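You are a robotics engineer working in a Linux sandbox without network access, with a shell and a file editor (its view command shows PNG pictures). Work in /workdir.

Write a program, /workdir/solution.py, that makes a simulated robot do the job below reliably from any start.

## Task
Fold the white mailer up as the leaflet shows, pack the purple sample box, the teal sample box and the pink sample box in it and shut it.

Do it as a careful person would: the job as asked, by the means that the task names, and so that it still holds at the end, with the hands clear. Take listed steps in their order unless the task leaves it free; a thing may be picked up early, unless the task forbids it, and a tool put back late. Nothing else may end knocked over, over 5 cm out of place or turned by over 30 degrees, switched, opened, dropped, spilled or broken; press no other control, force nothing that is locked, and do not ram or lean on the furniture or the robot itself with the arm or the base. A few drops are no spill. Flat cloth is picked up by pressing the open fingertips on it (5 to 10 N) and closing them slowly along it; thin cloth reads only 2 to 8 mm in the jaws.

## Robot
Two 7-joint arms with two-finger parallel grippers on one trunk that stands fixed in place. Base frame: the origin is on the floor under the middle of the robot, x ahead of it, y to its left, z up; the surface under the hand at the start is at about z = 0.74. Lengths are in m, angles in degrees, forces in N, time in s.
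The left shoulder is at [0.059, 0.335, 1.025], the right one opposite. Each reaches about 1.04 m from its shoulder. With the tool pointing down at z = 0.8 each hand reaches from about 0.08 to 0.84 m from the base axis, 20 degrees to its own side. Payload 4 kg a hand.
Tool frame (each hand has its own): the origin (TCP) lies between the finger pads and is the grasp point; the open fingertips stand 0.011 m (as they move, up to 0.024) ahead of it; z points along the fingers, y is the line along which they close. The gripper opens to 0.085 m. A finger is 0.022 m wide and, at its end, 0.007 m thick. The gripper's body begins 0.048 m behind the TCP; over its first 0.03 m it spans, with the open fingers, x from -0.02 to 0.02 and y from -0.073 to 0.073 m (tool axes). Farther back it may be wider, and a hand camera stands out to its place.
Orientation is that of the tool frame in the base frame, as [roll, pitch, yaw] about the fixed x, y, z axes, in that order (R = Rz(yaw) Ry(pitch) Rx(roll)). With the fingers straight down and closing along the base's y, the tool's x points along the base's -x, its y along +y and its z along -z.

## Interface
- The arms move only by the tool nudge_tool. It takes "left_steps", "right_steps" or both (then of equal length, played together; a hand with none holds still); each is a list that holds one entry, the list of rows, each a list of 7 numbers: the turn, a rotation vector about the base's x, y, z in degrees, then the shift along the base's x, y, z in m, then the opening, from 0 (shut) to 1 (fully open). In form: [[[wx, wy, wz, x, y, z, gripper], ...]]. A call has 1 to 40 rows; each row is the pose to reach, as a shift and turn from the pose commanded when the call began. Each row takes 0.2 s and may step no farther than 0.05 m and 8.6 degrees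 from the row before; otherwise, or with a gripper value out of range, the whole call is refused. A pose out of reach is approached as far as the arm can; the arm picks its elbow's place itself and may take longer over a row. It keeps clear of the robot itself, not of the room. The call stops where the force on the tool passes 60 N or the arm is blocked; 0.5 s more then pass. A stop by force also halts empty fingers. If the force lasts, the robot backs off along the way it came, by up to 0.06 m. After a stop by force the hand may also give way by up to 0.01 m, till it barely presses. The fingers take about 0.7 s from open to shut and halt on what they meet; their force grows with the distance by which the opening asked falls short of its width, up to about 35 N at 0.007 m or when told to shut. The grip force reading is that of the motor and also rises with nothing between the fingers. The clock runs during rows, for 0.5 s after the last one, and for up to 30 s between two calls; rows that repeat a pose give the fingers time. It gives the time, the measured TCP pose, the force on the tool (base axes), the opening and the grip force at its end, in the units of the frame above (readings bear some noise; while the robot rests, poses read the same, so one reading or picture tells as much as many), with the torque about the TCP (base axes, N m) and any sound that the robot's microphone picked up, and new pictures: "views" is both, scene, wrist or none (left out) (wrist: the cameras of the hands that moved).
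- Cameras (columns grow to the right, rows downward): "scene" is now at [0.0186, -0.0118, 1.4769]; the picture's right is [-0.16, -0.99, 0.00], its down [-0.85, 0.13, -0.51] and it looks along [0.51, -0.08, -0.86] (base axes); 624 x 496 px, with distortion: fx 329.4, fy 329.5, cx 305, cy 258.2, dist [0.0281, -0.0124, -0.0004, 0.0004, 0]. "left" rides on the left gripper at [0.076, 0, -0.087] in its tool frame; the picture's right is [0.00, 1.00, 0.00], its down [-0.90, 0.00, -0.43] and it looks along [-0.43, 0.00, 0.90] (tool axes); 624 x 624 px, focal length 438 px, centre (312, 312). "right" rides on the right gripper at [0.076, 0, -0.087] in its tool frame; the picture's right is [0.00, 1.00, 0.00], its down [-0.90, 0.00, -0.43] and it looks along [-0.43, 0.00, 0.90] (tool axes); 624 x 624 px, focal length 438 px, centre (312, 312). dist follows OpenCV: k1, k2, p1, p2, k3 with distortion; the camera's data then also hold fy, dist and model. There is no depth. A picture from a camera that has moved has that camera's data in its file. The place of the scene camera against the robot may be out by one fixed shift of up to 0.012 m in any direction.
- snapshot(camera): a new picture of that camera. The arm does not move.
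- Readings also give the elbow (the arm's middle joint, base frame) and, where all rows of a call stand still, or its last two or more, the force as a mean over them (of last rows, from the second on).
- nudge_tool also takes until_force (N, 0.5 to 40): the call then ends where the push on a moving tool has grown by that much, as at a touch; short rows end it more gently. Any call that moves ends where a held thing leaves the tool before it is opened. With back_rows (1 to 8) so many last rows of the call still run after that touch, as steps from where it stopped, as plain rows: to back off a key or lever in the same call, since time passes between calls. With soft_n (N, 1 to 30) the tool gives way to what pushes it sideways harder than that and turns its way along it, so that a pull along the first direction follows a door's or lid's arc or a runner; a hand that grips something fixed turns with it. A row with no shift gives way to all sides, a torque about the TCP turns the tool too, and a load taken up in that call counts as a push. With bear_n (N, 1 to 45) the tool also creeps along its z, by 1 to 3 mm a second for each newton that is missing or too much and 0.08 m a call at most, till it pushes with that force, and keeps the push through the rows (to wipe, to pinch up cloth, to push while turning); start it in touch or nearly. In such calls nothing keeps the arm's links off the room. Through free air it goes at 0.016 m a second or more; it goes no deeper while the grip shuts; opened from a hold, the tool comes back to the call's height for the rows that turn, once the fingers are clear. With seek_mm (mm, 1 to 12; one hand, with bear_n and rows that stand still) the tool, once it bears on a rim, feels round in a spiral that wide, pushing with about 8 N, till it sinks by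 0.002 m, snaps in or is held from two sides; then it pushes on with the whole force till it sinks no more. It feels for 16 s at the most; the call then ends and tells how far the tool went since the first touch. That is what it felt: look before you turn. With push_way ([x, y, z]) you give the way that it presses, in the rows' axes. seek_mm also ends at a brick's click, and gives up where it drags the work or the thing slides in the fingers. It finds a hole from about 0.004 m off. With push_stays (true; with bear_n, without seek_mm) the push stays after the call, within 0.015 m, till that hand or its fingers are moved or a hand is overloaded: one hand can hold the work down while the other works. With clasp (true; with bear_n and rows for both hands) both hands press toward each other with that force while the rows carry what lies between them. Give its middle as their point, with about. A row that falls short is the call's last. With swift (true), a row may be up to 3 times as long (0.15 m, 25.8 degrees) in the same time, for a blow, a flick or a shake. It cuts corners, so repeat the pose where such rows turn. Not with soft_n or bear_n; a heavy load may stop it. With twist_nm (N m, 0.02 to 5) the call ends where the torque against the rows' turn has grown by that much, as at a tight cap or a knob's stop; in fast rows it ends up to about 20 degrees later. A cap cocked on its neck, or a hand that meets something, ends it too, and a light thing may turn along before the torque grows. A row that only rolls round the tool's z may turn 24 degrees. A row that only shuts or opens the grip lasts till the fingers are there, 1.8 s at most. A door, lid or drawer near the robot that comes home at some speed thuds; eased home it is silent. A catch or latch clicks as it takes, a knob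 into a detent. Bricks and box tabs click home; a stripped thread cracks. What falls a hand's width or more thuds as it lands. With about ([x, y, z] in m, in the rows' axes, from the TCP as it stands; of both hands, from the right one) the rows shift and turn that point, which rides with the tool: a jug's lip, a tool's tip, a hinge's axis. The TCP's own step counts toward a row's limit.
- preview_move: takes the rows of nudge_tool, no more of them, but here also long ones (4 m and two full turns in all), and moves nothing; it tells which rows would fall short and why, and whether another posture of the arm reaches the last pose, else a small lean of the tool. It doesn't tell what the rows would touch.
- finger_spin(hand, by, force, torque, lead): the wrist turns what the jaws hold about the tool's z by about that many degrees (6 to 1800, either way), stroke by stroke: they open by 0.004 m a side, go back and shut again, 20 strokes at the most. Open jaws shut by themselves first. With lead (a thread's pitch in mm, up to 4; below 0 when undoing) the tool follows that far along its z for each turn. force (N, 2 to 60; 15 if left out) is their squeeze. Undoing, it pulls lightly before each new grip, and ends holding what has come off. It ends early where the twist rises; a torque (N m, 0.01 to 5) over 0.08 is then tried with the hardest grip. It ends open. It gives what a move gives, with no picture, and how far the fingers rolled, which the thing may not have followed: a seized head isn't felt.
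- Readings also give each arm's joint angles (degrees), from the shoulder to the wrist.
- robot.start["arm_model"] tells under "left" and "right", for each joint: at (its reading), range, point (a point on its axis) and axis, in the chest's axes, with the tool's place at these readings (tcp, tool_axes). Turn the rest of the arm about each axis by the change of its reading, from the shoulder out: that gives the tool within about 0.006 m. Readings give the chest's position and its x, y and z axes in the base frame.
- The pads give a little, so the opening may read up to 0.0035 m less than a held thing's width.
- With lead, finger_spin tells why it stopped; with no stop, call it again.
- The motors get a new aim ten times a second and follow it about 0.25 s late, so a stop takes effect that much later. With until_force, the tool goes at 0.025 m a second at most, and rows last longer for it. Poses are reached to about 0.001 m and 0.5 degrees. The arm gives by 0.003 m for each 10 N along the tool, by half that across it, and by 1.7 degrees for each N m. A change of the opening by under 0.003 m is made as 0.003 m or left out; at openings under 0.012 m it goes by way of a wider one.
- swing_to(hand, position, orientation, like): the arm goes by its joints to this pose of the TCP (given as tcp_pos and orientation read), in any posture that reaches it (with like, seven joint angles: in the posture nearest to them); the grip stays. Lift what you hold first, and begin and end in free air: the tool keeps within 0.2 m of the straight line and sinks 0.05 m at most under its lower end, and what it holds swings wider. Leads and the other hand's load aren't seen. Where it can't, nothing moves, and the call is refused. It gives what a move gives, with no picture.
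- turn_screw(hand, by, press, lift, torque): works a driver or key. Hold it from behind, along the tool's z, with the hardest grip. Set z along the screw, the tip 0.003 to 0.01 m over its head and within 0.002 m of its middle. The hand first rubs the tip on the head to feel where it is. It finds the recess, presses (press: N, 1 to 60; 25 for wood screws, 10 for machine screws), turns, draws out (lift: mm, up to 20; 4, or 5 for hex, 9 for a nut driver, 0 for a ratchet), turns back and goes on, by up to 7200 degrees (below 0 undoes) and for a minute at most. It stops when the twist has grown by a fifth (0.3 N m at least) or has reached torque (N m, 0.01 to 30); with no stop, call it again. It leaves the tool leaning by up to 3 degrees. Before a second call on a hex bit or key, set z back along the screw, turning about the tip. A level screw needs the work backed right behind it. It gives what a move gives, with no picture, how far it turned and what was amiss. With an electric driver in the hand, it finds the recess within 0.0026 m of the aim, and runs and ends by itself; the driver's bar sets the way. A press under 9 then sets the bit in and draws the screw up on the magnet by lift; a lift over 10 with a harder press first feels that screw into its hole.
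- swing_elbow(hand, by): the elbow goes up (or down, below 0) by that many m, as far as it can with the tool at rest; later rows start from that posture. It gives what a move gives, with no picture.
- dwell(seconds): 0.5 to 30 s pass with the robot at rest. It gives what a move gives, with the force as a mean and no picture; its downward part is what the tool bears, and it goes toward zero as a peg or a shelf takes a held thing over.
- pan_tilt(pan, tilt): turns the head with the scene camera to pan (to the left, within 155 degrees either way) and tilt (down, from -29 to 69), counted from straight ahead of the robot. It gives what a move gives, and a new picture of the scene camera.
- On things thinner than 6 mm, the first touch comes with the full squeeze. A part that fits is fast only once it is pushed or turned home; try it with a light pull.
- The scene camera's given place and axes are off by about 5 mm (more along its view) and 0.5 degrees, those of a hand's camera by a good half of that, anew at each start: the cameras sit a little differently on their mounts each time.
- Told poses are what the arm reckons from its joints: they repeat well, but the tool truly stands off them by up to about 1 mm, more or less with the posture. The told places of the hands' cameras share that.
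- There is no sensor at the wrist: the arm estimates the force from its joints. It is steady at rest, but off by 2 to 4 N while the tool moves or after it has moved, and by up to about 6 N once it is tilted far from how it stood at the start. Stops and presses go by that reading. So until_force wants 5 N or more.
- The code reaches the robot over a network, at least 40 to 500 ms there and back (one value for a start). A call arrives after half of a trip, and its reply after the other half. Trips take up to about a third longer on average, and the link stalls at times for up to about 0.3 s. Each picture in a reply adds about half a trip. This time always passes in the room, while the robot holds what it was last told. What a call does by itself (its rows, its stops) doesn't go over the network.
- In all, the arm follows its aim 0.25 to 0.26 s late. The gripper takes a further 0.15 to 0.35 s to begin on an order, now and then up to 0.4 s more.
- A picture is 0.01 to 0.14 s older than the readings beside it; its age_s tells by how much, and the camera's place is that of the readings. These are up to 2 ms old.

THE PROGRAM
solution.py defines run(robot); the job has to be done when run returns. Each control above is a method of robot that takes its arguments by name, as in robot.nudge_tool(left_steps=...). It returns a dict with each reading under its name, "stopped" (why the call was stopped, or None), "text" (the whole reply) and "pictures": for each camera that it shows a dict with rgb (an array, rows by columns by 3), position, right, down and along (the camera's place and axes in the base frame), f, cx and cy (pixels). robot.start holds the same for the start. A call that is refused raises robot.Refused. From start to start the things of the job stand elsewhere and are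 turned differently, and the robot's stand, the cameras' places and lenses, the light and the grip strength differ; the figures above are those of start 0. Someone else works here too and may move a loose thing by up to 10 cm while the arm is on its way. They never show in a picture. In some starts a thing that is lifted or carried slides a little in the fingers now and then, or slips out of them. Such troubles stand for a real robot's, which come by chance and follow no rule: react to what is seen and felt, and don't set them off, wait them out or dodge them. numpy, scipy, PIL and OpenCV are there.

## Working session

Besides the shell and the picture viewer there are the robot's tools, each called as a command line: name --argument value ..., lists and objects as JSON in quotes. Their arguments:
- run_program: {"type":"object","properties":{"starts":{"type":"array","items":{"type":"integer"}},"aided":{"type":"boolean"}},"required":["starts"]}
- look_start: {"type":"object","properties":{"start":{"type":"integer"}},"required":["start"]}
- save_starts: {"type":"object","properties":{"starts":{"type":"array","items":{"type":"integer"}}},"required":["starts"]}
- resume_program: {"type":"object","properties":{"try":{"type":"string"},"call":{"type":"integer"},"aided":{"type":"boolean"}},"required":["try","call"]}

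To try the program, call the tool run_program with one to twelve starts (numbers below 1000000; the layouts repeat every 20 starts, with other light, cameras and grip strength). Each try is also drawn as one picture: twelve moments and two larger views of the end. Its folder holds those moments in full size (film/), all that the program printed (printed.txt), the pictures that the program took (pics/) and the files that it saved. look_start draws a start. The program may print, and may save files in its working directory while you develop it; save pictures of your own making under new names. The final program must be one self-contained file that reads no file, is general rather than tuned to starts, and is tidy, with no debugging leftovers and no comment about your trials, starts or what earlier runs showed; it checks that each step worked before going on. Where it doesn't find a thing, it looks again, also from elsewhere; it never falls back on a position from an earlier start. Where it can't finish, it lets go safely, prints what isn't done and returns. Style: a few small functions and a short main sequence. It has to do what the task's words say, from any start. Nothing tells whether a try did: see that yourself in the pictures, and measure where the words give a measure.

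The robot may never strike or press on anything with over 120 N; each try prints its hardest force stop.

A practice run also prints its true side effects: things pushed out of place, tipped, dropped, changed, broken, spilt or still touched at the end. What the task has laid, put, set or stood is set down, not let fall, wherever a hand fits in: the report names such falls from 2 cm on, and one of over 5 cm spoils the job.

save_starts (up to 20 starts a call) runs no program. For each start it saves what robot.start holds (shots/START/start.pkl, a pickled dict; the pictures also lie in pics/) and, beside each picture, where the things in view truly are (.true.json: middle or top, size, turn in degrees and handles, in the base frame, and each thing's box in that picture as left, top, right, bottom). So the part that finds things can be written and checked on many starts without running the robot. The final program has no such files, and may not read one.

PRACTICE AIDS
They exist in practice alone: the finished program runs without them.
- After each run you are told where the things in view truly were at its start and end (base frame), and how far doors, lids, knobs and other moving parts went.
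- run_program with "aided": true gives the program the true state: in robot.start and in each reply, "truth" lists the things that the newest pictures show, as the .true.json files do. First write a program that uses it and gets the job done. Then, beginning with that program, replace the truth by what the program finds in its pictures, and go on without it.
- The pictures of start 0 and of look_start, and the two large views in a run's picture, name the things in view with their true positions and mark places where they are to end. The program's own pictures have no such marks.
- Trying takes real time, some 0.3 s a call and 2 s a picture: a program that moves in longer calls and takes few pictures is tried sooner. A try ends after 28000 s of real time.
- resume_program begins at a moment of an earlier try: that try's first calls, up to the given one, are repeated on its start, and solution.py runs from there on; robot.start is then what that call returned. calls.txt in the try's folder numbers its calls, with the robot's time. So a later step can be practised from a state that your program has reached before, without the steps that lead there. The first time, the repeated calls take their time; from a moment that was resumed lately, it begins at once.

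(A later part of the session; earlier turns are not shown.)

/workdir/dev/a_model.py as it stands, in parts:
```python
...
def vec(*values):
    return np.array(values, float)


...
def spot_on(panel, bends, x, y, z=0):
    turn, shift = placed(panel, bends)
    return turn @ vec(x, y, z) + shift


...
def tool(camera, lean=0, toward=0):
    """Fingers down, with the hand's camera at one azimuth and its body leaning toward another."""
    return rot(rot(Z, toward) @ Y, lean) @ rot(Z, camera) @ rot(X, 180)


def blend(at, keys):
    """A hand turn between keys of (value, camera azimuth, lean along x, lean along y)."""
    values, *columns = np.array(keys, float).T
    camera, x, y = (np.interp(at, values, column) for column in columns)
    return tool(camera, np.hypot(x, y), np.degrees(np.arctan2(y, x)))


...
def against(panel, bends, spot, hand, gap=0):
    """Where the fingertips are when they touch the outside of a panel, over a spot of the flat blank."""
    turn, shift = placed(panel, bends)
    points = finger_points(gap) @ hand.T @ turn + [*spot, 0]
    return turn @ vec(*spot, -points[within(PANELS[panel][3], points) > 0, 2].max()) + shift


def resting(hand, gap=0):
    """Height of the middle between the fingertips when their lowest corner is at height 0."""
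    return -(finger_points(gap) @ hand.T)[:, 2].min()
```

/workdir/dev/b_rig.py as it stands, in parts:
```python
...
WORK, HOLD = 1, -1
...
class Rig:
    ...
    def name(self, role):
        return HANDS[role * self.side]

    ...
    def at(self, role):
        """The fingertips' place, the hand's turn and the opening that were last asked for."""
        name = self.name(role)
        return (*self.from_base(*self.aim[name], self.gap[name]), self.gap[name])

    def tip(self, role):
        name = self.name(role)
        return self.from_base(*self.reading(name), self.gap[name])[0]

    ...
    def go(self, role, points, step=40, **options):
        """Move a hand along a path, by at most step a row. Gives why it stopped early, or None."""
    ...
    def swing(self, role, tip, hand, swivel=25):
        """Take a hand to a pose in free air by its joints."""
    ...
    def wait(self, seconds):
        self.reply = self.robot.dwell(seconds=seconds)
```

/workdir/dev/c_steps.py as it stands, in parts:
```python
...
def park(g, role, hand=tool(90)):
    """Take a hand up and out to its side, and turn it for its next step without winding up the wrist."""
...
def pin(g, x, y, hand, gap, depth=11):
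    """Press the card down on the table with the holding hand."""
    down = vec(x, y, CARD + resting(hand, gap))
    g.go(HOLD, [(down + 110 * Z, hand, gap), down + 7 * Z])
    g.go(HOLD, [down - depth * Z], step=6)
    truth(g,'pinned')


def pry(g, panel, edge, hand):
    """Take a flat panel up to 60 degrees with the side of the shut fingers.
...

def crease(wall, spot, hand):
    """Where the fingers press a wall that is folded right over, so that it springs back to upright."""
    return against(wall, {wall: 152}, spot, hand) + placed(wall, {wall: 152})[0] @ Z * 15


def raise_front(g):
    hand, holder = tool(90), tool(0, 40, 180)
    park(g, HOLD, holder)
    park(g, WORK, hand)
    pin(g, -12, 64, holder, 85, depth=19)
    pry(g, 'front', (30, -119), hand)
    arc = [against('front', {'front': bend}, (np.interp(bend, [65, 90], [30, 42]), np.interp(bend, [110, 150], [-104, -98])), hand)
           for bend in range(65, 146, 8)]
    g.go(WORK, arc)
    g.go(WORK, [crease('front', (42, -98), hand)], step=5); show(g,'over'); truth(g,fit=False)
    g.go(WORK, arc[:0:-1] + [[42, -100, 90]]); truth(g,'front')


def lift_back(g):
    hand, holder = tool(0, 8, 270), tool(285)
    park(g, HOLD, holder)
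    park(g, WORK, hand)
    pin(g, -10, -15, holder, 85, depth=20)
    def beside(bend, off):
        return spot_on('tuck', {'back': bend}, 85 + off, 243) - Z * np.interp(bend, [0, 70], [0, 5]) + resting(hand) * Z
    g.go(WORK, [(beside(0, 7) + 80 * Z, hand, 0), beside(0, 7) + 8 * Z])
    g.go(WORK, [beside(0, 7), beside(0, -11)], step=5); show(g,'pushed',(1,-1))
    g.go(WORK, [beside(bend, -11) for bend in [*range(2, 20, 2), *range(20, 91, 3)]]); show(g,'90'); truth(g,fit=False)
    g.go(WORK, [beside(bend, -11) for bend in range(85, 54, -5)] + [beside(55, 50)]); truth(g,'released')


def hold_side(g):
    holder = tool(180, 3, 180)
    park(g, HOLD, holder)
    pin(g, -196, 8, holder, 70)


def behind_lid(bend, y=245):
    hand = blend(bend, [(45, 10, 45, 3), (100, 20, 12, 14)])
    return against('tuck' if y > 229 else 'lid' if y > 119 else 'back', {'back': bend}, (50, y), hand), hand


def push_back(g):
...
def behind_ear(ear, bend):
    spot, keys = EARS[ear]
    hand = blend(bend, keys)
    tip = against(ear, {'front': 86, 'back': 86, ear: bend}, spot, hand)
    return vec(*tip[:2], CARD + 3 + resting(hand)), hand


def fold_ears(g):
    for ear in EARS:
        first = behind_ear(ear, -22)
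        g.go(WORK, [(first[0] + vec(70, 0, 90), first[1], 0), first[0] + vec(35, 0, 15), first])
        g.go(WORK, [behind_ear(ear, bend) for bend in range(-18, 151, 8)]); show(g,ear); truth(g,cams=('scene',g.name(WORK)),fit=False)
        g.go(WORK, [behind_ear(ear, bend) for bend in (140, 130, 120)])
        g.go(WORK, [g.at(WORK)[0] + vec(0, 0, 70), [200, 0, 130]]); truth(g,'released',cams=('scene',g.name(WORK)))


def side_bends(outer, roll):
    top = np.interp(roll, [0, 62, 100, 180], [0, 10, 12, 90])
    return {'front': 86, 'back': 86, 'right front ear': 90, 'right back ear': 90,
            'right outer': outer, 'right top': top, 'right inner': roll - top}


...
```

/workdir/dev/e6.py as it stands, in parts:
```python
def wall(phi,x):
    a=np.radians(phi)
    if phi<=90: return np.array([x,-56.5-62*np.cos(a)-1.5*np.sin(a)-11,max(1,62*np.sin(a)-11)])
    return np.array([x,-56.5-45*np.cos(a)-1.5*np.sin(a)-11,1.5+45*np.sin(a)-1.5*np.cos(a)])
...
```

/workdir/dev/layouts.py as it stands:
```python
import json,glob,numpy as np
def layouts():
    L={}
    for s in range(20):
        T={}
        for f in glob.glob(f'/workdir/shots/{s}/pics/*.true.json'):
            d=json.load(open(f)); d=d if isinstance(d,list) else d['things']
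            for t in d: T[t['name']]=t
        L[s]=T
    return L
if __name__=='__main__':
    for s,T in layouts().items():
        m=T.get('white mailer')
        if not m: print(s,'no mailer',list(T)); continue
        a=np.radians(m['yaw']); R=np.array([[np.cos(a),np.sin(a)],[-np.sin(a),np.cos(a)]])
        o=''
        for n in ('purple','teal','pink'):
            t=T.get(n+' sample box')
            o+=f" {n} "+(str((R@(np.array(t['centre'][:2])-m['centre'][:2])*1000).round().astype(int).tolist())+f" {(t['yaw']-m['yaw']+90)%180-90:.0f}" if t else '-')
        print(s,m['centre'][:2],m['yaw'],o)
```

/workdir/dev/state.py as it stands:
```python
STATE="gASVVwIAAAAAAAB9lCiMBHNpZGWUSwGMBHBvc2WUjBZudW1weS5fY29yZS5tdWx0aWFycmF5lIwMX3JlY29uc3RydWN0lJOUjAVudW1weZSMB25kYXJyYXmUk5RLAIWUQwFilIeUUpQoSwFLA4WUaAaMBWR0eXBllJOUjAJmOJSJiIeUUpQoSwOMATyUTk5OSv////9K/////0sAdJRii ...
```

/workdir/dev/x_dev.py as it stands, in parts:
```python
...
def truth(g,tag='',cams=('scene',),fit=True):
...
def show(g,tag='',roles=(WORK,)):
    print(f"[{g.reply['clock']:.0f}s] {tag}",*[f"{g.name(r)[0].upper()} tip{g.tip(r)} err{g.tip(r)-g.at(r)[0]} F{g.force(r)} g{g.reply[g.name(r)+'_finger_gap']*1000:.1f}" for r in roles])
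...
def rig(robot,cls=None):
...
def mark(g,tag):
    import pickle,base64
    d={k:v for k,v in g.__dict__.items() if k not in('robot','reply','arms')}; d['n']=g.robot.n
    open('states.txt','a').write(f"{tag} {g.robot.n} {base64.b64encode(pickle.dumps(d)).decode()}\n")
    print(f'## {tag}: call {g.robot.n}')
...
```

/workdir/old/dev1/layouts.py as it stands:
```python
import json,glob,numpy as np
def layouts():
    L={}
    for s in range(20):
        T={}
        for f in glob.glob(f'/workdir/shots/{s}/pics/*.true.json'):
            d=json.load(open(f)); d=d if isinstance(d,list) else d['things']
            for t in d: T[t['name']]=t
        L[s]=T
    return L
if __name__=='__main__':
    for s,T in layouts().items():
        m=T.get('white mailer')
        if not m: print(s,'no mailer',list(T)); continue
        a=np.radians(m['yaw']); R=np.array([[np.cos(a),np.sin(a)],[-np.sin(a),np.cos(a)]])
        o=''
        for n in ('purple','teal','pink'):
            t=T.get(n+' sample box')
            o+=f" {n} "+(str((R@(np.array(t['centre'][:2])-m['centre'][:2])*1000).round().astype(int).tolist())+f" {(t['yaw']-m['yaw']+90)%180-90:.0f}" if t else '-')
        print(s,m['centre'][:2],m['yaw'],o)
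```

View /workdir/tmp/v.png

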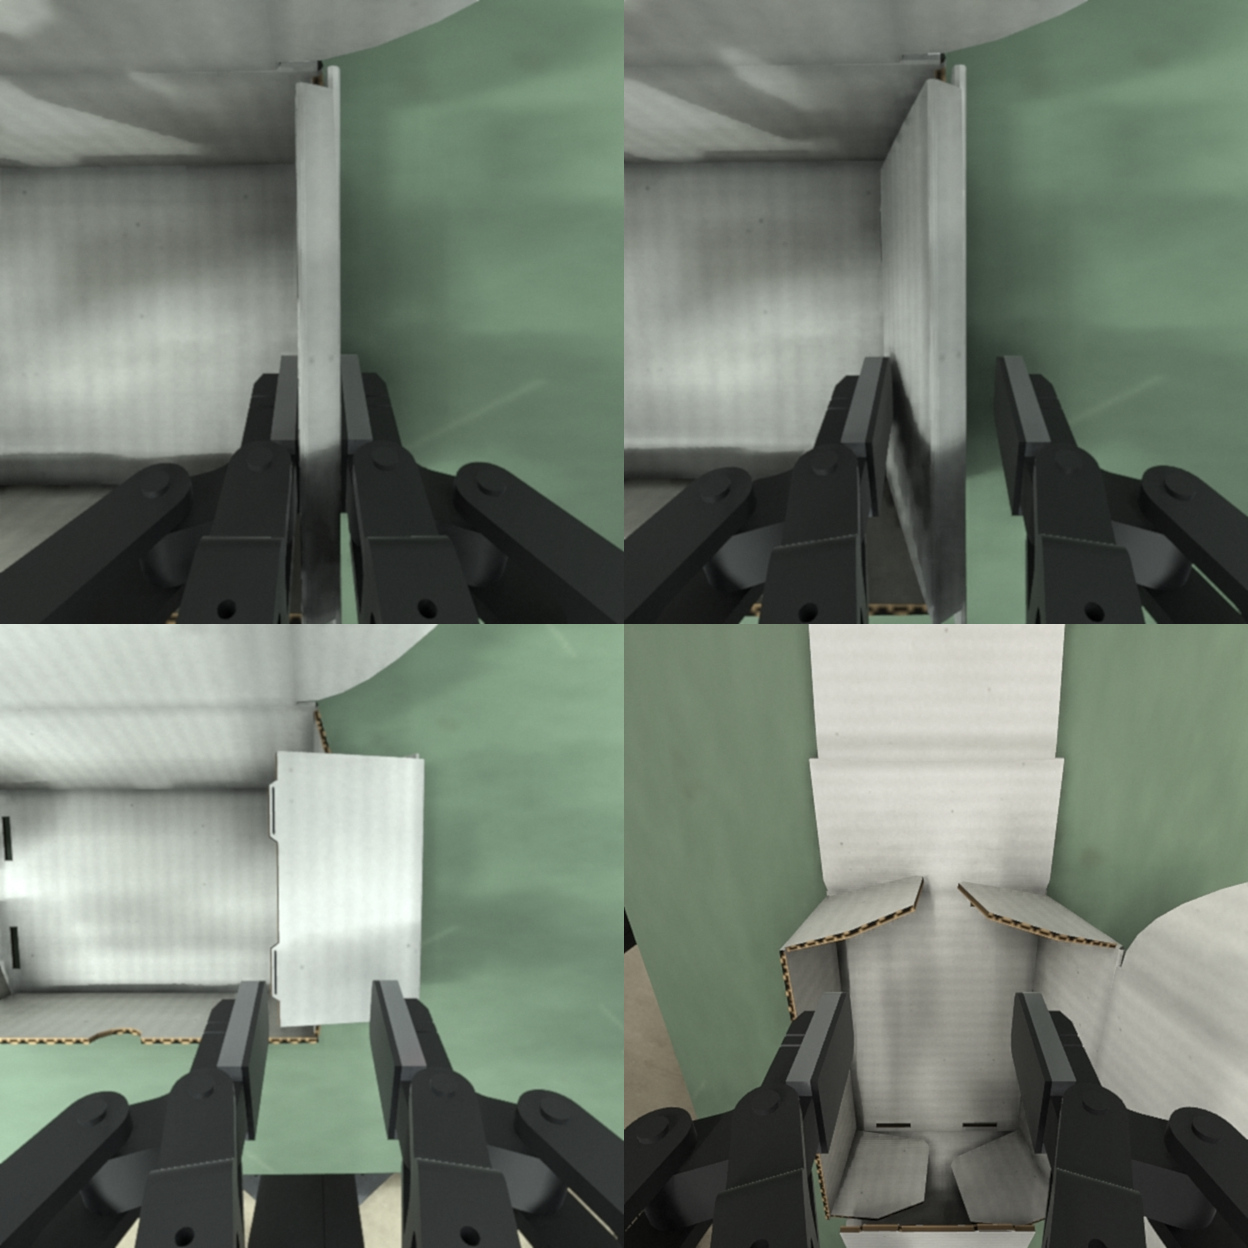

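```bash
cd /workdir; cat > dev/e.py <<'EOF'
def run(robot):
    g=rig(robot)
    hand=tool(90,30,270)
    g.go(WORK,[g.tip(WORK)+Z]); g.go(WORK, [(*g.at(WORK)[:2], 14)]); show(g,'open'); truth(g,cams=('scene',g.name(WORK)),fit=False)
    g.go(WORK,[([85,10,30],hand)],step=8)
    for z in (24,18,13,8,3,-2):
        g.go(WORK,[[85,10,z]],step=3); show(g,f'down {z}'); truth(g,cams=('scene',g.name(WORK)),fit=False)
    g.go(WORK, [(*g.at(WORK)[:2], 0)]); g.wait(1); show(g,'shut'); truth(g,cams=('scene',g.name(WORK)),fit=False)
    g.go(WORK, [(*g.at(WORK)[:2], 30)]); show(g,'open'); truth(g,cams=('scene',g.name(WORK)),fit=False)
    g.go(WORK, [g.at(WORK)[0] + vec(0, -30, 90)])
    g.go(HOLD,[g.at(HOLD)[0]+60*Z]); truth(g,'free',cams=('scene','left','right')); mark(g,'side1')
EOF
dev/mk dev/e.py
```

```text
(no output)
```

resume_program --try "028_start19" --call 136 --aided true

```text
start 19: the program ran to its end; ended at 312 s after 37 calls; force stops 0; side effects: none; picture: runs/030_start19/film.png
truly, at the start (base frame, m): white mailer middle [0.503, 0.064, 0.741], turned -90.0 degrees; purple sample box middle [0.577, 0.346, 0.748], turned -86.0 degrees; white mailer inside top [0.507, 0.064, 0.743], turned -90.0 degrees; teal sample box middle [0.703, 0.358, 0.748], turned 169.0 degrees; pink sample box middle [0.738, -0.131, 0.748], turned 98.0 degrees; white mailer right front ear middle [0.415, -0.045, 0.741], turned to -0.0 degrees (shut 90.0, open 0.0); white mailer right outer wall middle [0.502, -0.056, 0.741], turned to -0.0 degrees (shut 90.0, open 0.0); white mailer right wall top middle [0.501, -0.091, 0.741], turned to 0.0 degrees (shut 90.0, open 0.0); white mailer right inner wall middle [0.501, -0.125, 0.741], turned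 to 0.0 degrees (shut 90.0, open 0.0); white mailer front wall middle [0.415, 0.065, 0.741], turned to 0.0 degrees (shut 90.0, open 0.0); white mailer right back ear middle [0.588, -0.046, 0.741], turned to 0.0 degrees (shut 90.0, open 0.0); roller bush middle [0.65, 0.57, 0.745], turned -90.0 degrees; white mailer back wall middle [0.591, 0.064, 0.741], turned to -0.0 degrees (shut 90.0, open 0.0); pinch roller middle [0.73, 0.53, 0.751], turned -90.0 degrees; roller bush middle [0.65, 0.63, 0.745], turned -90.0 degrees; white mailer left inner wall middle [0.504, 0.253, 0.741], turned to 0.0 degrees (shut 90.0, open 0.0)
truly, at the end (base frame, m): white mailer middle [0.509, 0.067, 0.741], turned -96.0 degrees; purple sample box middle [0.577, 0.346, 0.748], turned -86.0 degrees; white mailer inside top [0.513, 0.066, 0.743], turned -96.0 degrees; teal sample box middle [0.703, 0.358, 0.748], turned 169.0 degrees; white mailer right inner wall middle [0.498, -0.031, 0.807], turned to 76.4 degrees (shut 90.0, open 0.0); white mailer right wall top middle [0.495, -0.06, 0.794], turned to 34.9 degrees (shut 90.0, open 0.0); white mailer right front ear middle [0.465, -0.017, 0.774], turned to 83.0 degrees (shut 90.0, open 0.0); white mailer right outer wall middle [0.497, -0.041, 0.766], turned to 51.7 degrees (shut 90.0, open 0.0); white mailer right back ear middle [0.54, -0.028, 0.777], turned to 76.0 degrees (shut 90.0, open 0.0); white mailer left lid wing middle [0.609, 0.157, 0.855], turned to -0.8 degrees (shut 90.0, open 0.0); white mailer left front ear middle [0.483, 0.163, 0.773], turned to 70.3 degrees (shut 90.0, open 0.0); white mailer right lid wing middle [0.587, -0.043, 0.855], turned to 0.3 degrees (shut 90.0, open 0.0); white mailer left back ear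 middle [0.56, 0.153, 0.777], turned to 75.3 degrees (shut 90.0, open 0.0); white mailer front wall middle [0.45, 0.073, 0.773], turned to 85.3 degrees (shut 90.0, open 0.0); white mailer lid middle [0.598, 0.057, 0.855], turned to -1.0 degrees (shut 90.0, open 0.0); white mailer left outer wall middle [0.521, 0.186, 0.742], turned to 0.7 degrees (shut 90.0, open 0.0)
truly, parts that move: white mailer right front ear turns from 90 (shut) to 0 (open) degrees: -0 at the start, -0 to 90 on the way, 83 at the end; white mailer right outer wall turns from 90 (shut) to 0 (open) degrees: -0 at the start, -0 to 90.4 on the way, 51.7 at the end; white mailer right wall top turns from 90 (shut) to 0 (open) degrees: 0 at the start, 0 to 67.5 on the way, 34.9 at the end; white mailer right inner wall turns from 90 (shut) to 0 (open) degrees: 0 at the start, 0 to 123.3 on the way, 76.4 at the end; white mailer front wall turns from 90 (shut) to 0 (open) degrees: 0 at the start, 0 to 91.4 on the way, 85.3 at the end; white mailer right back ear turns from 90 (shut) to 0 (open) degrees: 0 at the start, 0 to 90.1 on the way, 76 at the end; white mailer back wall turns from 90 (shut) to 0 (open) degrees: -0 at the start, -0 to 84.3 on the way, 82.3 at the end; white mailer left inner wall turns from 90 (shut) to 0 (open) degrees: 0 at the start, 0 to 0 on the way, 0 at the end
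  T start [511.1  64.1 -90.7] z741 t0 front=91 LBE=76 LFE=78 RBE=90 RFE=90 RI=121 RO=90 RT=58
[289s] open R tip[ 84.7 -12.3  27.6] err[-0.3  0.   1. ] F[-2.5 -1.3  0.3] g14.1
  T  [511.1  64.1 -90.7] z742 t1 front=91 LBE=76 LFE=78 RBE=90 RFE=90 RI=121 RO=90 RT=54
   ! 142 nudge_tool stopped in row 3 (left hand): the held thing left the tool; the commanded pose is now the measured one
[293s] down 24 R tip[84.2 10.2 25.6] err[-0.8  0.2  1.6] F[ 1.2 -1.   5.3] g14.7
  T  [518.6  62.8 -87.1] z741 t0 back=84 front=91 LBE=76 LFE=74 RBE=90 RFE=90 RI=123 RO=90 RT=49
[295s] down 18 R tip[84.1 10.6 20.5] err[-0.9  0.6  2.5] F[ 0.7 -0.5  4.7] g14.7
  T  [518.6  63.  -87.1] z741 t0 back=84 front=91 LBE=76 LFE=74 RBE=90 RFE=90 RI=123 RO=90 RT=50
[297s] down 13 R tip[84.4 10.6 15.9] err[-0.6  0.6  2.9] F[ 2.5 -2.7  5.8] g14.7
  T  [518.6  63.  -87.1] z741 t0 back=84 front=91 LBE=76 LFE=74 RBE=90 RFE=90 RI=123 RO=90 RT=51
[298s] down 8 R tip[84.2 10.  12.5] err[-0.8  0.   4.5] F[ 4.1 -3.9  8.8] g14.7
  T  [518.6  63.  -87.1] z741 t0 back=84 front=91 LBE=76 LFE=75 RBE=90 RFE=90 RI=122 RO=90 RT=52
[300s] down 3 R tip[84.  10.  11.9] err[-1.   0.   8.9] F[ 5.9 -6.2 18. ] g14.7
  T  [518.6  63.  -87.1] z741 t0 back=84 front=91 LBE=76 LFE=75 RBE=90 RFE=90 RI=121 RO=90 RT=53
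[302s] down -2 R tip[83.9  9.9 11.3] err[-1.1 -0.1 13.3] F[ 7.3 -8.2 26.1] g15.2
  T  [518.6  63.  -87.1] z741 t0 back=84 front=91 LBE=76 LFE=75 RBE=90 RFE=90 RI=119 RO=90 RT=56
[306s] shut R tip[85.2 10.9 10.7] err[ 0.2  0.9 12.7] F[ 4.3 -3.7 20. ] g9.6
  T  [522.2  63.6 -88.9] z742 t0 back=84 front=91 LBE=76 LFE=76 RBE=90 RFE=90 RI=119 RO=90 RT=60
[308s] open R tip[83.1 10.2 10.7] err[-1.9  0.2 12.7] F[ 4.9 -5.7 23.4] g30.4
  T  [522.2  64.  -88.9] z741 t0 back=82 front=91 LBE=76 LFE=76 RBE=90 RFE=90 RI=101 RO=90 RT=68
  T free [508.5  66.7 -96.2] z741 t0 front=85 LBE=75 LFE=70 RBE=76 RFE=83 RI=76 RO=52 RT=35
## side1: call 173
```

```bash
cd /workdir; cat > dev/e.py <<'EOF'
def run(robot):
    g=rig(robot)
    hand=tool(90,30,270)
    g.go(WORK,[g.tip(WORK)+Z]); g.go(WORK, [(*g.at(WORK)[:2], 22)])
    g.go(WORK,[([85,10,30],hand)],step=8); truth(g)
    g.go(WORK,[([85,10,30],hand,16)])
    for z in (5,-6,-12,-17):
        g.go(WORK,[[85,10,z]],step=4); show(g,f'down {z}'); truth(g,cams=('scene',g.name(WORK)),fit=False)
    g.go(WORK, [(*g.at(WORK)[:2], 0)]); g.wait(1); show(g,'shut'); truth(g,cams=('scene',g.name(WORK)),fit=False)
    g.go(WORK, [(*g.at(WORK)[:2], 20)]); show(g,'open'); truth(g,cams=('scene',g.name(WORK)),fit=False)
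    g.go(WORK, [(*g.at(WORK)[:2], 0)]); g.wait(1); show(g,'shut'); truth(g,cams=('scene',g.name(WORK)))
    g.go(HOLD,[g.at(HOLD)[0]+60*Z,([-245,-30,100],tool(180),0)])
    for y in (-30,0):
        g.go(HOLD,[[-245,y,10],[-245,y,0]]); g.go(HOLD,[[-228,y,0]],step=4); show(g,f'touch {y}',(HOLD,)); g.go(HOLD,[[-245,y,0]])
    g.go(HOLD,[[-245,0,100]])
    g.go(WORK,[g.tip(WORK)+Z]); g.go(WORK, [(*g.at(WORK)[:2], 30)]); g.go(WORK, [g.at(WORK)[0] + vec(0, -30, 90)])
    truth(g,'free',cams=('scene','right')); mark(g,'side1')
EOF
dev/mk dev/e.py
```

```text
(no output)
```

resume_program --try "028_start19" --call 136 --aided true

```text
start 19: the program ran to its end; ended at 328 s after 43 calls; force stops 0; side effects: mailer right side is still touched; mailer right roll is still touched; mailer right inner is still touched; picture: runs/031_start19/film.png
truly, at the start (base frame, m): white mailer middle [0.503, 0.064, 0.741], turned -90.0 degrees; purple sample box middle [0.577, 0.346, 0.748], turned -86.0 degrees; white mailer inside top [0.507, 0.064, 0.743], turned -90.0 degrees; teal sample box middle [0.703, 0.358, 0.748], turned 169.0 degrees; pink sample box middle [0.738, -0.131, 0.748], turned 98.0 degrees; white mailer right front ear middle [0.415, -0.045, 0.741], turned to -0.0 degrees (shut 90.0, open 0.0); white mailer right outer wall middle [0.502, -0.056, 0.741], turned to -0.0 degrees (shut 90.0, open 0.0); white mailer right wall top middle [0.501, -0.091, 0.741], turned to 0.0 degrees (shut 90.0, open 0.0); white mailer right inner wall middle [0.501, -0.125, 0.741], turned to 0.0 degrees (shut 90.0, open 0.0); white mailer front wall middle [0.415, 0.065, 0.741], turned to 0.0 degrees (shut 90.0, open 0.0); white mailer right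 back ear middle [0.588, -0.046, 0.741], turned to 0.0 degrees (shut 90.0, open 0.0); roller bush middle [0.65, 0.57, 0.745], turned -90.0 degrees; white mailer back wall middle [0.591, 0.064, 0.741], turned to -0.0 degrees (shut 90.0, open 0.0); pinch roller middle [0.73, 0.53, 0.751], turned -90.0 degrees; roller bush middle [0.65, 0.63, 0.745], turned -90.0 degrees; white mailer left inner wall middle [0.504, 0.253, 0.741], turned to 0.0 degrees (shut 90.0, open 0.0)
truly, at the end (base frame, m): white mailer middle [0.488, 0.047, 0.801], turned -88.0 degrees; purple sample box middle [0.577, 0.346, 0.748], turned -86.0 degrees; white mailer inside top [0.492, 0.048, 0.801], turned -88.0 degrees; teal sample box middle [0.703, 0.358, 0.748], turned 169.0 degrees; white mailer right inner wall middle [0.497, -0.012, 0.855], turned to 102.3 degrees (shut 90.0, open 0.0); white mailer right outer wall middle [0.496, -0.031, 0.853], turned to 88.7 degrees (shut 90.0, open 0.0); white mailer right front ear middle [0.464, -0.027, 0.857], turned to 89.4 degrees (shut 90.0, open 0.0); white mailer right wall top middle [0.503, -0.021, 0.884], turned to 53.5 degrees (shut 90.0, open 0.0); white mailer right back ear middle [0.532, -0.028, 0.846], turned to 89.2 degrees (shut 90.0, open 0.0); white mailer front wall middle [0.437, 0.056, 0.841], turned to 88.2 degrees (shut 90.0, open 0.0); white mailer back wall middle [0.554, 0.054, 0.818], turned to 81.8 degrees (shut 90.0, open 0.0); white mailer right lid wing middle [0.586, -0.022, 0.922], turned to 0.3 degrees (shut 90.0, open 0.0); white mailer left inner wall middle [0.483, 0.231, 0.757], turned to 0.3 degrees (shut 90.0, open 0.0); white mailer lid middle [0.583, 0.075, 0.897], turned to -1.1 degrees (shut 90.0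, open 0.0); white mailer left lid wing middle [0.581, 0.172, 0.872], turned to -0.8 degrees (shut 90.0, open 0.0); white mailer left wall top middle [0.484, 0.198, 0.764], turned to 0.5 degrees (shut 90.0, open 0.0)
truly, parts that move: white mailer right front ear turns from 90 (shut) to 0 (open) degrees: -0 at the start, -0 to 90 on the way, 89.4 at the end; white mailer right outer wall turns from 90 (shut) to 0 (open) degrees: -0 at the start, -0 to 90.4 on the way, 88.7 at the end; white mailer right wall top turns from 90 (shut) to 0 (open) degrees: 0 at the start, 0 to 74.1 on the way, 53.5 at the end; white mailer right inner wall turns from 90 (shut) to 0 (open) degrees: 0 at the start, 0 to 124.1 on the way, 102.3 at the end; white mailer front wall turns from 90 (shut) to 0 (open) degrees: 0 at the start, 0 to 91.5 on the way, 88.2 at the end; white mailer right back ear turns from 90 (shut) to 0 (open) degrees: 0 at the start, 0 to 90 on the way, 89.2 at the end; white mailer back wall turns from 90 (shut) to 0 (open) degrees: -0 at the start, -0 to 84 on the way, 81.8 at the end; white mailer left inner wall turns from 90 (shut) to 0 (open) degrees: 0 at the start, 0 to 0.3 on the way, 0.3 at the end
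  T start [511.1  64.1 -90.7] z741 t0 front=91 LBE=76 LFE=78 RBE=90 RFE=90 RI=121 RO=90 RT=58
  T  [514.6  64.  -88.9] z742 t0 front=92 LBE=77 LFE=78 RBE=90 RFE=90 RI=124 RO=90 RT=46
   ! 142 nudge_tool stopped in row 1 (left hand): the held thing left the tool; the commanded pose is now the measured one
[296s] down 5 R tip[84.  10.4 11.8] err[-1.   0.4  6.8] F[ 2.2 -4.5 14.4] g16.8
  T  [517.6  61.  -87.1] z741 t0 back=84 front=91 LBE=76 LFE=74 RBE=90 RFE=90 RI=122 RO=90 RT=50
[298s] down -6 R tip[83.8 10.2 11.2] err[-1.2  0.2 17.2] F[ 4.5 -9.6 33. ] g17.6
  T  [517.6  61.  -87.1] z741 t0 back=84 front=91 LBE=76 LFE=75 RBE=90 RFE=90 RI=117 RO=90 RT=55
[300s] down -12 R tip[83.5 10.2 10.4] err[-1.5  0.2 22.4] F[  6.4 -12.6  44. ] g17.9
  T  [517.6  61.  -87.1] z741 t0 back=84 front=91 LBE=76 LFE=75 RBE=90 RFE=90 RI=112 RO=90 RT=60
[301s] down -17 R tip[83.2 10.3  9.8] err[-1.8  0.3 26.8] F[  8.  -14.1  50.8] g18.4
  T  [517.8  61.2 -87.1] z741 t0 back=84 front=91 LBE=76 LFE=75 RBE=90 RFE=90 RI=106 RO=90 RT=65
[305s] shut R tip[84.2 12.1  9. ] err[-0.8  2.1 26. ] F[11.8 -4.8 49.5] g9.9
  T  [519.2  64.6 -86.3] z741 t0 back=83 front=91 LBE=76 LFE=78 RBE=90 RFE=90 RI=106 RO=90 RT=74
[308s] open R tip[83.7 12.   9.8] err[-1.3  2.  26.8] F[ 0.9 -0.8  2. ] g20.3
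  T  [519.2  65.  -86.7] z741 t0 back=83 front=91 LBE=76 LFE=78 RBE=90 RFE=90 RI=106 RO=90 RT=73
[312s] shut R tip[83.9 12.1  9.8] err[-1.1  2.1 26.8] F[-0.2  0.4  1.7] g9.1
  T  [519.6  65.  -87.1] z742 t0 back=83 front=91 LBE=76 LFE=78 RBE=90 RFE=90 RI=108 RO=90 RT=73
[317s] touch -30 L tip[-225.5  -30.     6.2] err[ 2.5 -0.   6.2] F[-1.8 -0.3 -0.2] g0.0
[321s] touch 0 L tip[-226.4   -0.3    6.3] err[ 1.6 -0.3  6.3] F[-1.4 -0.7 -0.1] g0.0
  T free [487.6  48.1 -88.3] z801 t18 back=82 front=88 RBE=89 RFE=89 RI=102 RO=89 RT=54
## side1: call 179
```

```bash
cd /workdir; python3 - <<'EOF'
s=open('dev/c_steps.py').read()
i=s.index('def side_bends')
s=s[:i]+'''def on_inner_wall(outer, top, inner, x):
    return spot_on('right inner', {'right outer': outer, 'right top': top, 'right inner': inner}, x, -12)


def raise_side(g):
    hand, holder = tool(0), tool(180, 10, 180)
    park(g, WORK, hand)
    park(g, HOLD, holder)
    pin(g, -45, -10, holder, 0, depth=19)
    pry(g, 'right inner', (220, -12), hand)
    arc = [against('right inner', {'right outer': bend, 'right top': 10, 'right inner': 52}, (203, -12), hand)
           for bend in range(2, 95, 4)]
    g.go(WORK, arc)
    g.wait(3); truth(g,'outer',fit=False)
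    g.go(WORK, arc[:7:-2] + [[190, -12, 110]]); truth(g,'rest')


def square_ends(g):
    """Hold both end walls upright: the open fingers press on the far ears and draw them together."""
    hand = tool(180)
    g.go(HOLD, [[*g.at(HOLD)[0][:2], 110], ([-88, -1, 100], hand, 85)])
    for stroke in range(2):
        g.go(HOLD, [([-88, -1, 78], hand, 85)])
        g.go(HOLD, [[-88, -1, 58]], step=5)
        g.go(HOLD, [([-88, -1, 58 - i], hand, 85 - i * 4.6) for i in range(1, 9)]); show(g,'closed',(HOLD,)); truth(g,fit=False)
        if not stroke:
            g.go(HOLD, [[-88, -1, 78]])


def crease_top(g):
    """Push the side wall upright close to its ridge, then press the ridge flat."""
    def behind(outer):
        hand = blend(outer, [(45, 0, 20, 0), (90, 0, 0, 0)])
        return on_inner_wall(outer, 6, 34, 170) + 11 * hand[:, 0], hand
    first = behind(38)
    g.go(WORK, [(first[0] + vec(35, 0, 30), first[1], 0)] + [behind(outer) for outer in range(38, 91, 6)]); show(g,'upright'); truth(g,fit=False)
    for tops in ((10, 20, 30), (40, 50, 60), (70, 80, 90)):
        g.go(WORK, [on_inner_wall(90, top, min(45, 90 - top), 170) + vec(10 - top / 30, 0, -3 - top / 6) for top in tops], step=3); show(g,f'top {tops[-1]}'); truth(g,cams=('scene',g.name(WORK)),fit=False)
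    g.wait(3)
    g.go(WORK, [[82, -12, 70], [110, -12, 95], [140, -12, 125]], step=15); truth(g,'creased',cams=('scene',g.name(WORK)))


def rolling(roll):
    """One finger rides on the inner wall, while the other one closes in on the outer wall."""
    hand = blend(roll, [(118, 90, 20, -20), (160, 90, 0, -20)])
    across = hand[:, 1] * np.sign(hand[0, 1])
    outer = np.interp(roll, [75, 85, 95, 105, 118], [42, 52, 70, 82, 90])
    top = np.interp(roll, [75, 150, 180], [45, 85, 70])
    inner = on_inner_wall(outer, top, roll - top, np.interp(roll, [120, 180], [199, 203]))
    inner += Z * resting(hand) * np.interp(roll, [130, 180], [1, 0]) + X * np.interp(roll, [85, 105], [5, 0])
    gap = min(80, (90 + np.interp(roll, [95, 105, 118, 135], [45, 22, 5, 0]) - inner[0]) / across[0])
    return inner + across * gap / 2, hand, gap


def roll_side(g):
    first = rolling(72)
    g.go(WORK, [(first[0] + vec(10, 0, 40), *first[1:])])
    for rolls in (range(72, 97, 3), range(99, 121, 3), range(124, 153, 4), range(156, 181, 3)):
        g.go(WORK, [rolling(roll) for roll in rolls]); show(g,f'roll {rolls[-1]}'); truth(g,cams=('scene',g.name(WORK)),fit=False)
    g.go(WORK, [(*g.at(WORK)[:2], 0)]); g.wait(1); show(g,'shut'); truth(g,cams=('scene',g.name(WORK)),fit=False); mark(g,f'shut{g.side}')
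    g.go(WORK, [(*g.at(WORK)[:2], 14)]); show(g,'eased'); truth(g,cams=('scene',g.name(WORK)),fit=False)
    g.go(WORK, [(*g.at(WORK)[:2], 35)]); truth(g,'open',cams=('scene',g.name(WORK)),fit=False)
'''
open('dev/c_steps.py','w').write(s)
EOF
dev/res 027 outer1; cat > dev/e.py <<'EOF'
def run(robot):
    g=rig(robot)
    hand=tool(90,25,307)
    g.wait(2)
    g.go(WORK,[against('right inner', {'right outer': b, 'right top': 10, 'right inner': 52}, (203, -12), g.at(WORK)[1]) for b in range(86,29,-8)]+[[190,-12,110]]); truth(g,'rest')
    square_ends(g); mark(g,'walls')
    crease_top(g); mark(g,'creased')
    roll_side(g)
EOF
dev/mk dev/e.py; dev/py <<'EOF'
from chk import *
for r in (72,85,95,105,118,135,150,165,180):
    t,h,gp=rolling(r); a=h[:,1]*np.sign(h[0,1]); print(r,t-a*gp/2,t+a*gp/2,round(gp))
EOF
```

```text
outer1 102
72 [125.2 -12.   94.5] [135.  -11.4  91. ] 10
85 [101.8 -12.   92.9] [135.   -9.9  81.1] 35
95 [ 69.2 -12.   84.4] [135.   -7.8  61. ] 70
105 [ 50.8 -12.   70.7] [112.   -8.1  48.9] 65
118 [ 45.1 -12.   55.4] [95.  -8.8 37.6] 53
135 [ 50.9 -12.   42.3] [ 90.  -10.6  34.2] 40
150 [ 58.6 -12.   31.5] [ 90.  -11.5  28.9] 31
165 [ 68.7 -12.   25.3] [ 90.  -12.   25.3] 21
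180 [ 80.2 -12.   22.2] [ 90.  -12.   22.2] 10
```

resume_program --try "027_start19" --call 102 --aided true

```text
start 19: the program ran to its end; ended at 306 s after 54 calls; force stops 0; side effects: mailer left front ear is still touched; mailer right inner is still touched; picture: runs/032_start19/film.png
truly, at the start (base frame, m): white mailer middle [0.503, 0.064, 0.741], turned -90.0 degrees; purple sample box middle [0.577, 0.346, 0.748], turned -86.0 degrees; white mailer inside top [0.507, 0.064, 0.743], turned -90.0 degrees; teal sample box middle [0.703, 0.358, 0.748], turned 169.0 degrees; pink sample box middle [0.738, -0.131, 0.748], turned 98.0 degrees; white mailer right front ear middle [0.415, -0.045, 0.741], turned to -0.0 degrees (shut 90.0, open 0.0); white mailer right outer wall middle [0.502, -0.056, 0.741], turned to -0.0 degrees (shut 90.0, open 0.0); white mailer right wall top middle [0.501, -0.091, 0.741], turned to 0.0 degrees (shut 90.0, open 0.0); white mailer right inner wall middle [0.501, -0.125, 0.741], turned to 0.0 degrees (shut 90.0, open 0.0); white mailer front wall middle [0.415, 0.065, 0.741], turned to 0.0 degrees (shut 90.0, open 0.0); white mailer right back ear middle [0.588, -0.046, 0.741], turned to 0.0 degrees (shut 90.0, open 0.0); roller bush middle [0.65, 0.57, 0.745], turned -90.0 degrees; white mailer back wall middle [0.591, 0.064, 0.741], turned to -0.0 degrees (shut 90.0, open 0.0); pinch roller middle [0.73, 0.53, 0.751], turned -90.0 degrees; roller bush middle [0.65, 0.63, 0.745], turned -90.0 degrees; white mailer left inner wall middle [0.504, 0.253, 0.741], turned to 0.0 degrees (shut 90.0, open 0.0)
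truly, at the end (base frame, m): white mailer middle [0.535, 0.062, 0.741], turned -92.0 degrees; purple sample box middle [0.577, 0.346, 0.748], turned -86.0 degrees; white mailer inside top [0.539, 0.062, 0.743], turned -92.0 degrees; teal sample box middle [0.703, 0.358, 0.748], turned 169.0 degrees; white mailer right wall top middle [0.532, -0.025, 0.808], turned to 30.9 degrees (shut 90.0, open 0.0); white mailer right inner wall middle [0.533, -0.003, 0.787], turned to 107.6 degrees (shut 90.0, open 0.0); white mailer right front ear middle [0.502, -0.022, 0.771], turned to 89.5 degrees (shut 90.0, open 0.0); white mailer right outer wall middle [0.532, -0.027, 0.773], turned to 89.2 degrees (shut 90.0, open 0.0); white mailer left front ear middle [0.507, 0.153, 0.771], turned to 77.6 degrees (shut 90.0, open 0.0); white mailer right back ear middle [0.576, -0.025, 0.778], turned to 89.2 degrees (shut 90.0, open 0.0); white mailer left back ear middle [0.583, 0.152, 0.778], turned to 73.7 degrees (shut 90.0, open 0.0); white mailer left outer wall middle [0.539, 0.182, 0.742], turned to 0.4 degrees (shut 90.0, open 0.0); white mailer front wall middle [0.479, 0.064, 0.773], turned to 91.5 degrees (shut 90.0, open 0.0); white mailer left wall top middle [0.54, 0.217, 0.742], turned to -0.1 degrees (shut 90.0, open 0.0); white mailer back wall middle [0.603, 0.06, 0.771], turned to 69.5 degrees (shut 90.0, open 0.0); white mailer left inner wall middle [0.541, 0.251, 0.742], turned to 0.1 degrees (shut 90.0, open 0.0)
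truly, parts that move: white mailer right front ear turns from 90 (shut) to 0 (open) degrees: -0 at the start, -0 to 102.6 on the way, 89.5 at the end; white mailer right outer wall turns from 90 (shut) to 0 (open) degrees: -0 at the start, -0 to 90.9 on the way, 89.2 at the end; white mailer right wall top turns from 90 (shut) to 0 (open) degrees: 0 at the start, 0 to 60.8 on the way, 30.9 at the end; white mailer right inner wall turns from 90 (shut) to 0 (open) degrees: 0 at the start, 0 to 112.7 on the way, 107.6 at the end; white mailer front wall turns from 90 (shut) to 0 (open) degrees: 0 at the start, 0 to 92.5 on the way, 91.5 at the end; white mailer right back ear turns from 90 (shut) to 0 (open) degrees: 0 at the start, 0 to 101.5 on the way, 89.2 at the end; white mailer back wall turns from 90 (shut) to 0 (open) degrees: -0 at the start, -0 to 77.4 on the way, 69.5 at the end; white mailer left inner wall turns from 90 (shut) to 0 (open) degrees: 0 at the start, 0 to 0.2 on the way, 0.1 at the end
g50.4
  T  [514.2  62.9 -90.7] z741 t0 back=77 front=92 LBE=75 LFE=77 RI=30
   ! 112 nudge_tool stopped in row 1 (left hand): the held thing left the tool; the commanded pose is now the measured one
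   ! 116 nudge_tool stopped in row 7 (left hand): the held thing left the tool; the commanded pose is now the measured one
[263s] closed L tip[-86.7  -1.6  51.7] err[ 1.3 -0.6  1.7] F[-1.2 -3.7  7.4] g51.2
  T  [532.4  60.8 -92.2] z742 t0 back=72 front=92 LBE=74 LFE=76 RI=30 RO=39
## walls: call 118
[269s] upright R tip[ 97.3 -11.1  81. ] err[-0.3  0.9 -0.4] F[-0.1  1.2  0.6] g0.0
  T  [533.6  61.  -92.2] z741 t0 front=92 LBE=74 LFE=76 RBE=89 RFE=90 RI=31 RO=89 RT=2
[271s] top 30 R tip[ 84.5 -11.1  71. ] err[1.8 0.9 3.9] F[ 2.7 -1.3 10.3] g0.0
  T  [533.6  61.7 -92.2] z741 t0 front=92 LBE=74 LFE=76 RBE=94 RFE=90 RI=52 RO=90 RT=36
[274s] top 60 R tip[ 81.8 -10.6  68.3] err[ 3.4  1.4 11.8] F[ 7.6 -5.9 25.4] g0.0
  T  [533.6  62.  -92.2] z741 t0 front=92 LBE=74 LFE=76 RBE=101 RFE=102 RI=36 RO=91 RT=59
[275s] top 90 R tip[ 81.5 -10.5  68.1] err[ 5.   1.5 20. ] F[ 12.3 -10.1  39.7] g0.0
  T  [533.9  62.  -92.2] z741 t0 front=92 LBE=74 LFE=76 RBE=101 RFE=103 RI=33 RO=91 RT=60
  T creased [534.2  62.2 -92.2] z741 t0 back=70 front=92 LBE=74 LFE=76 RFE=100 RI=31 RO=52 RT=34
## creased: call 133
[289s] roll 96 R tip[99.6 -9.6 71.6] err[-0.3  0.3 -0. ] F[ 0.4 -3.   1.5] g69.6
  T  [534.1  62.2 -92.2] z741 t0 front=92 LBE=74 LFE=77 RBE=83 RFE=100 RI=42 RO=76 RT=47
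[292s] roll 120 R tip[69.9 -9.7 46.8] err[-0.2  0.9  1.1] F[-0.   0.1  4.1] g52.0
  T  [534.8  62.2 -91.8] z741 t0 back=68 front=92 LBE=74 LFE=77 RBE=94 RFE=90 RI=68 RO=90 RT=48
[294s] roll 152 R tip[ 71.7 -10.6  40.5] err[-3.2  1.2 11. ] F[ 1.7 -3.4 22.2] g34.7
  T  [534.8  62.2 -91.8] z741 t0 back=68 front=92 LBE=74 LFE=77 RBE=92 RFE=90 RI=106 RO=90 RT=31
[298s] roll 180 R tip[ 73.5 -10.4  39.4] err[-11.6   1.6  17.3] F[-6.5 -7.  28.3] g32.0
  T  [534.8  62.2 -91.8] z741 t0 back=69 front=92 LBE=74 LFE=77 RBE=89 RFE=90 RI=112 RO=90 RT=30
[301s] shut R tip[ 73.6 -10.3  39.6] err[-11.5   1.7  17.4] F[-6.3 -6.8 28.3] g32.0
  T  [534.8  62.  -91.8] z741 t0 back=69 front=92 LBE=74 LFE=78 RBE=89 RFE=90 RI=112 RO=90 RT=30
## shut1: call 150
[303s] eased R tip[ 73.8 -10.   39.3] err[-11.3   2.   17.1] F[-4.7 -6.  26. ] g32.0
  T  [535.   62.  -91.8] z741 t0 back=69 front=92 LBE=74 LFE=78 RBE=89 RFE=90 RI=112 RO=90 RT=29
  T open [535.   62.  -91.8] z741 t0 back=70 front=92 LBE=74 LFE=78 RBE=89 RFE=90 RI=108 RO=89 RT=31
```

```bash
cd /workdir; head -8 runs/032_start19/printed.txt | cut -c1-170; sed -n 103,120p runs/032_start19/calls.txt | tr '\n' ';'; ls runs/032_start19/pics | grep png | tr '\n' ' '; python3 - <<'EOF'
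from PIL import Image
import glob
f=sorted(glob.glob('/workdir/runs/032_start19/pics/*_scene.png'))
ims=[Image.open(x).crop((200,130,420,340)).resize((440,420),Image.LANCZOS) for x in f[1:4]]
W=Image.new('RGB',(1320,420))
for i,m in enumerate(ims): W.paste(m,(i*440,0))
W.save('/workdir/tmp/v.png')
EOF
```

```text
  T start [510.6  64.2 -90.3] z741 t0 back=56 front=77 LBE=75 LFE=77 RBE=86 RFE=88 RI=58 RO=84 RT=12
  T rest [510.8  63.8 -90.7] z741 t0 back=56 front=77 LBE=75 LFE=77 RFE=80 RI=30 RO=44
[253s] closed L tip[-86.9  -1.8  56.2] err[ 1.1 -0.8  6.2] F[-2.3 -3.8 12.6] g50.4
  T  [514.2  62.9 -90.7] z741 t0 back=77 front=92 LBE=75 LFE=77 RI=30
   ! 112 nudge_tool stopped in row 1 (left hand): the held thing left the tool; the commanded pose is now the measured one
   ! 116 nudge_tool stopped in row 7 (left hand): the held thing left the tool; the commanded pose is now the measured one
[263s] closed L tip[-86.7  -1.6  51.7] err[ 1.3 -0.6  1.7] F[-1.2 -3.7  7.4] g51.2
  T  [532.4  60.8 -92.2] z742 t0 back=72 front=92 LBE=74 LFE=76 RI=30 RO=39
103 223.4 s snapshot;104 226.2 s dwell;105 229.1 s nudge_tool;106 229.2 s snapshot;107 231.6 s nudge_tool;108 232.5 s nudge_tool;109 234.0 s nudge_tool;110 252.8 s nudge_tool;111 252.9 s snapshot;112 254.1 s nudge_tool;113 254.9 s nudge_tool;114 256.0 s nudge_tool;115 257.6 s nudge_tool;116 260.4 s nudge_tool;117 262.7 s nudge_tool;118 262.8 s snapshot;119 268.8 s nudge_tool;120 268.9 s snapshot;129_scene.png 130_scene.png 133_scene.png 139_scene.png 146_scene.png 148_scene.png 150_scene.png 151_right.png 153_scene.png 154_right.png 156_scene.png 157_right.png 160_scene.png 161_right.png 164_scene.png 165_right.png 167_scene.png 168_right.png 170_scene.png 171_right.png 173_scene.png 174_right.png 177_scene.png 178_right.png 180_scene.png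 181_right.png 183_scene.png 184_right.png 
```

View /workdir/tmp/v.png

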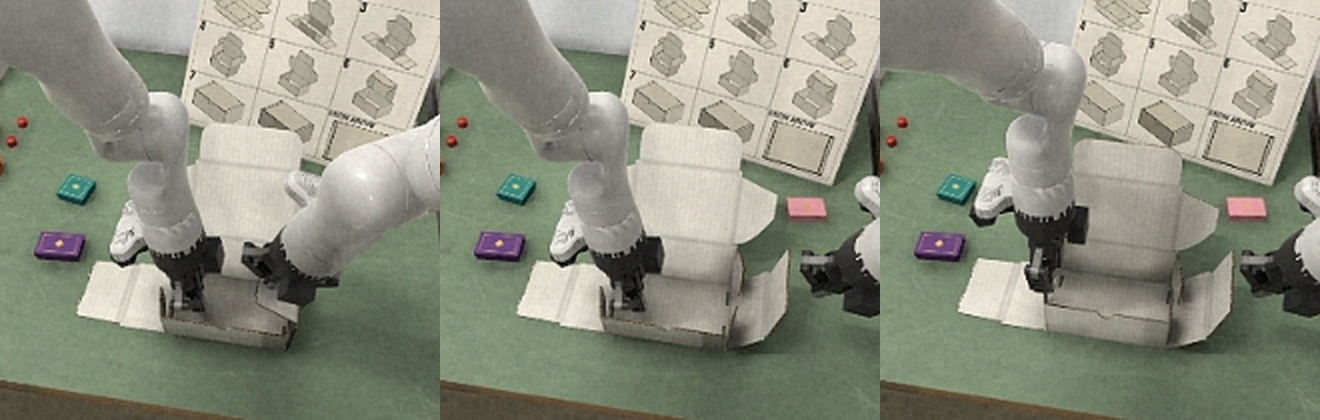

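```bash
cd /workdir; python3 - <<'EOF'
s=open('dev/c_steps.py').read()
def cut(a,b,new):
    global s
    i=s.index(a); j=s.index(b,i); s=s[:i]+new+s[j:]
cut('def crease(','def raise_front','')
cut("    arc = [against('front'",'def lift_back','''    arc = [against('front', {'front': bend}, (np.interp(bend, [65, 90], [30, 42]), np.interp(bend, [110, 150], [-104, -100])), hand)
           for bend in range(65, 146, 8)]
    g.go(WORK, arc)
    g.wait(5); show(g,'over'); truth(g,fit=False)
    g.go(WORK, arc[:0:-1] + [[42, -100, 90]]); truth(g,'front')


''')
cut('def behind_lid','EARS =','''def push_back(g, start, end, seconds):
    """Reach behind the tuck flap and swing the back wall forward with it."""
    def behind(bend):
        hand = blend(bend, [(45, 10, 45, 3), (100, 20, 12, 14)])
        return against('tuck', {'back': bend}, (50, 245), hand), hand
    first = behind(start)
    g.go(WORK, [(first[0] + vec(130, 0, 40), first[1], 0), first[0] + 80 * X] + [behind(bend) for bend in range(start, end + 1, 6)])
    g.wait(seconds); show(g,'over'); truth(g,fit=False)
    g.go(WORK, [behind(bend) for bend in range(end - 8, 62, -8)] + [behind(62)])
    g.go(WORK, [g.at(WORK)[0] + 130 * X]); truth(g,'back')


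''')
s=s.replace("behind_ear(ear, -22)","behind_ear(ear, -15)").replace("range(-18, 151, 8)]); show(g,ear);","range(-8, 153, 8)]); g.wait(4); show(g,ear);")
cut('def square_ends','def rolling','''def square_ends(g):
    """Hold both end walls upright: the open fingers press on the far ears and draw them together."""
    hand = tool(180)
    g.go(HOLD, [[*g.at(HOLD)[0][:2], 110], ([-90, 0, 100], hand, 85), [-90, 0, 75]]); truth(g,'above',cams=('scene',g.name(HOLD)),fit=False)
    g.go(HOLD, [[-90, 0, 57]], step=5); show(g,'down',(HOLD,)); truth(g,fit=False)
    g.go(HOLD, [([-90, 0, 57 - 1.5 * i], hand, 85 - 7 * i) for i in range(1, 6)]); show(g,'closed',(HOLD,)); truth(g,cams=('scene',g.name(HOLD)),fit=False)


def on_ridge(top):
    return on_inner_wall(90, top, min(45, 90 - top), 170) + vec(10 - top / 30, 0, -3 - top / 7)


def reach_ridge(g):
    """Push the side wall upright close to its ridge, and bear lightly on that."""
    def behind(outer):
        hand = blend(outer, [(45, 0, 20, 0), (90, 0, 0, 0)])
        return on_inner_wall(outer, 6, 34, 170) + 11 * hand[:, 0], hand
    first = behind(38)
    g.go(WORK, [(first[0] + vec(35, 0, 30), first[1], 0)] + [behind(outer) for outer in range(38, 87, 6)] + [behind(90)])
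    g.go(WORK, [on_ridge(top) for top in (10, 20, 28)], step=3); show(g,'ridge'); truth(g,fit=False)


def flatten_ridge(g):
    g.go(WORK, [on_ridge(top) for top in range(40, 91, 10)], step=3)
    g.wait(4); show(g,'flat'); truth(g,cams=('scene',g.name(WORK)),fit=False)
    g.go(WORK, [[82, -12, 70], [110, -12, 95], [140, -12, 125]], step=15); truth(g,'creased',cams=('scene',g.name(WORK)))


''')
open('dev/c_steps.py','w').write(s)
EOF
echo 'STATE=""' > dev/state.py
cat > dev/e.py <<'EOF'
def run(robot):
    g=rig(robot)
    for role in (WORK,HOLD): g.swing(role,[role*230,-10,190],tool(90))
    raise_front(g); mark(g,'front')
    park(g,WORK); park(g,HOLD)
    g.side=-1
    lift_back(g); mark(g,'lifted')
    hold_side(g); push_back(g,30,144,5); mark(g,'back')
    fold_ears(g); mark(g,'ears1')
    park(g,WORK); park(g,HOLD); g.side=1
    hold_side(g); park(g,WORK,tool(0)); fold_ears(g); push_back(g,42,96,1); mark(g,'ears2')
    raise_side(g); mark(g,'raised')
    reach_ridge(g); mark(g,'ridge'); square_ends(g); mark(g,'walls'); flatten_ridge(g); mark(g,'creased')
    roll_side(g); mark(g,'side1')
EOF
dev/mk dev/e.py
```

```text
(no output)
```

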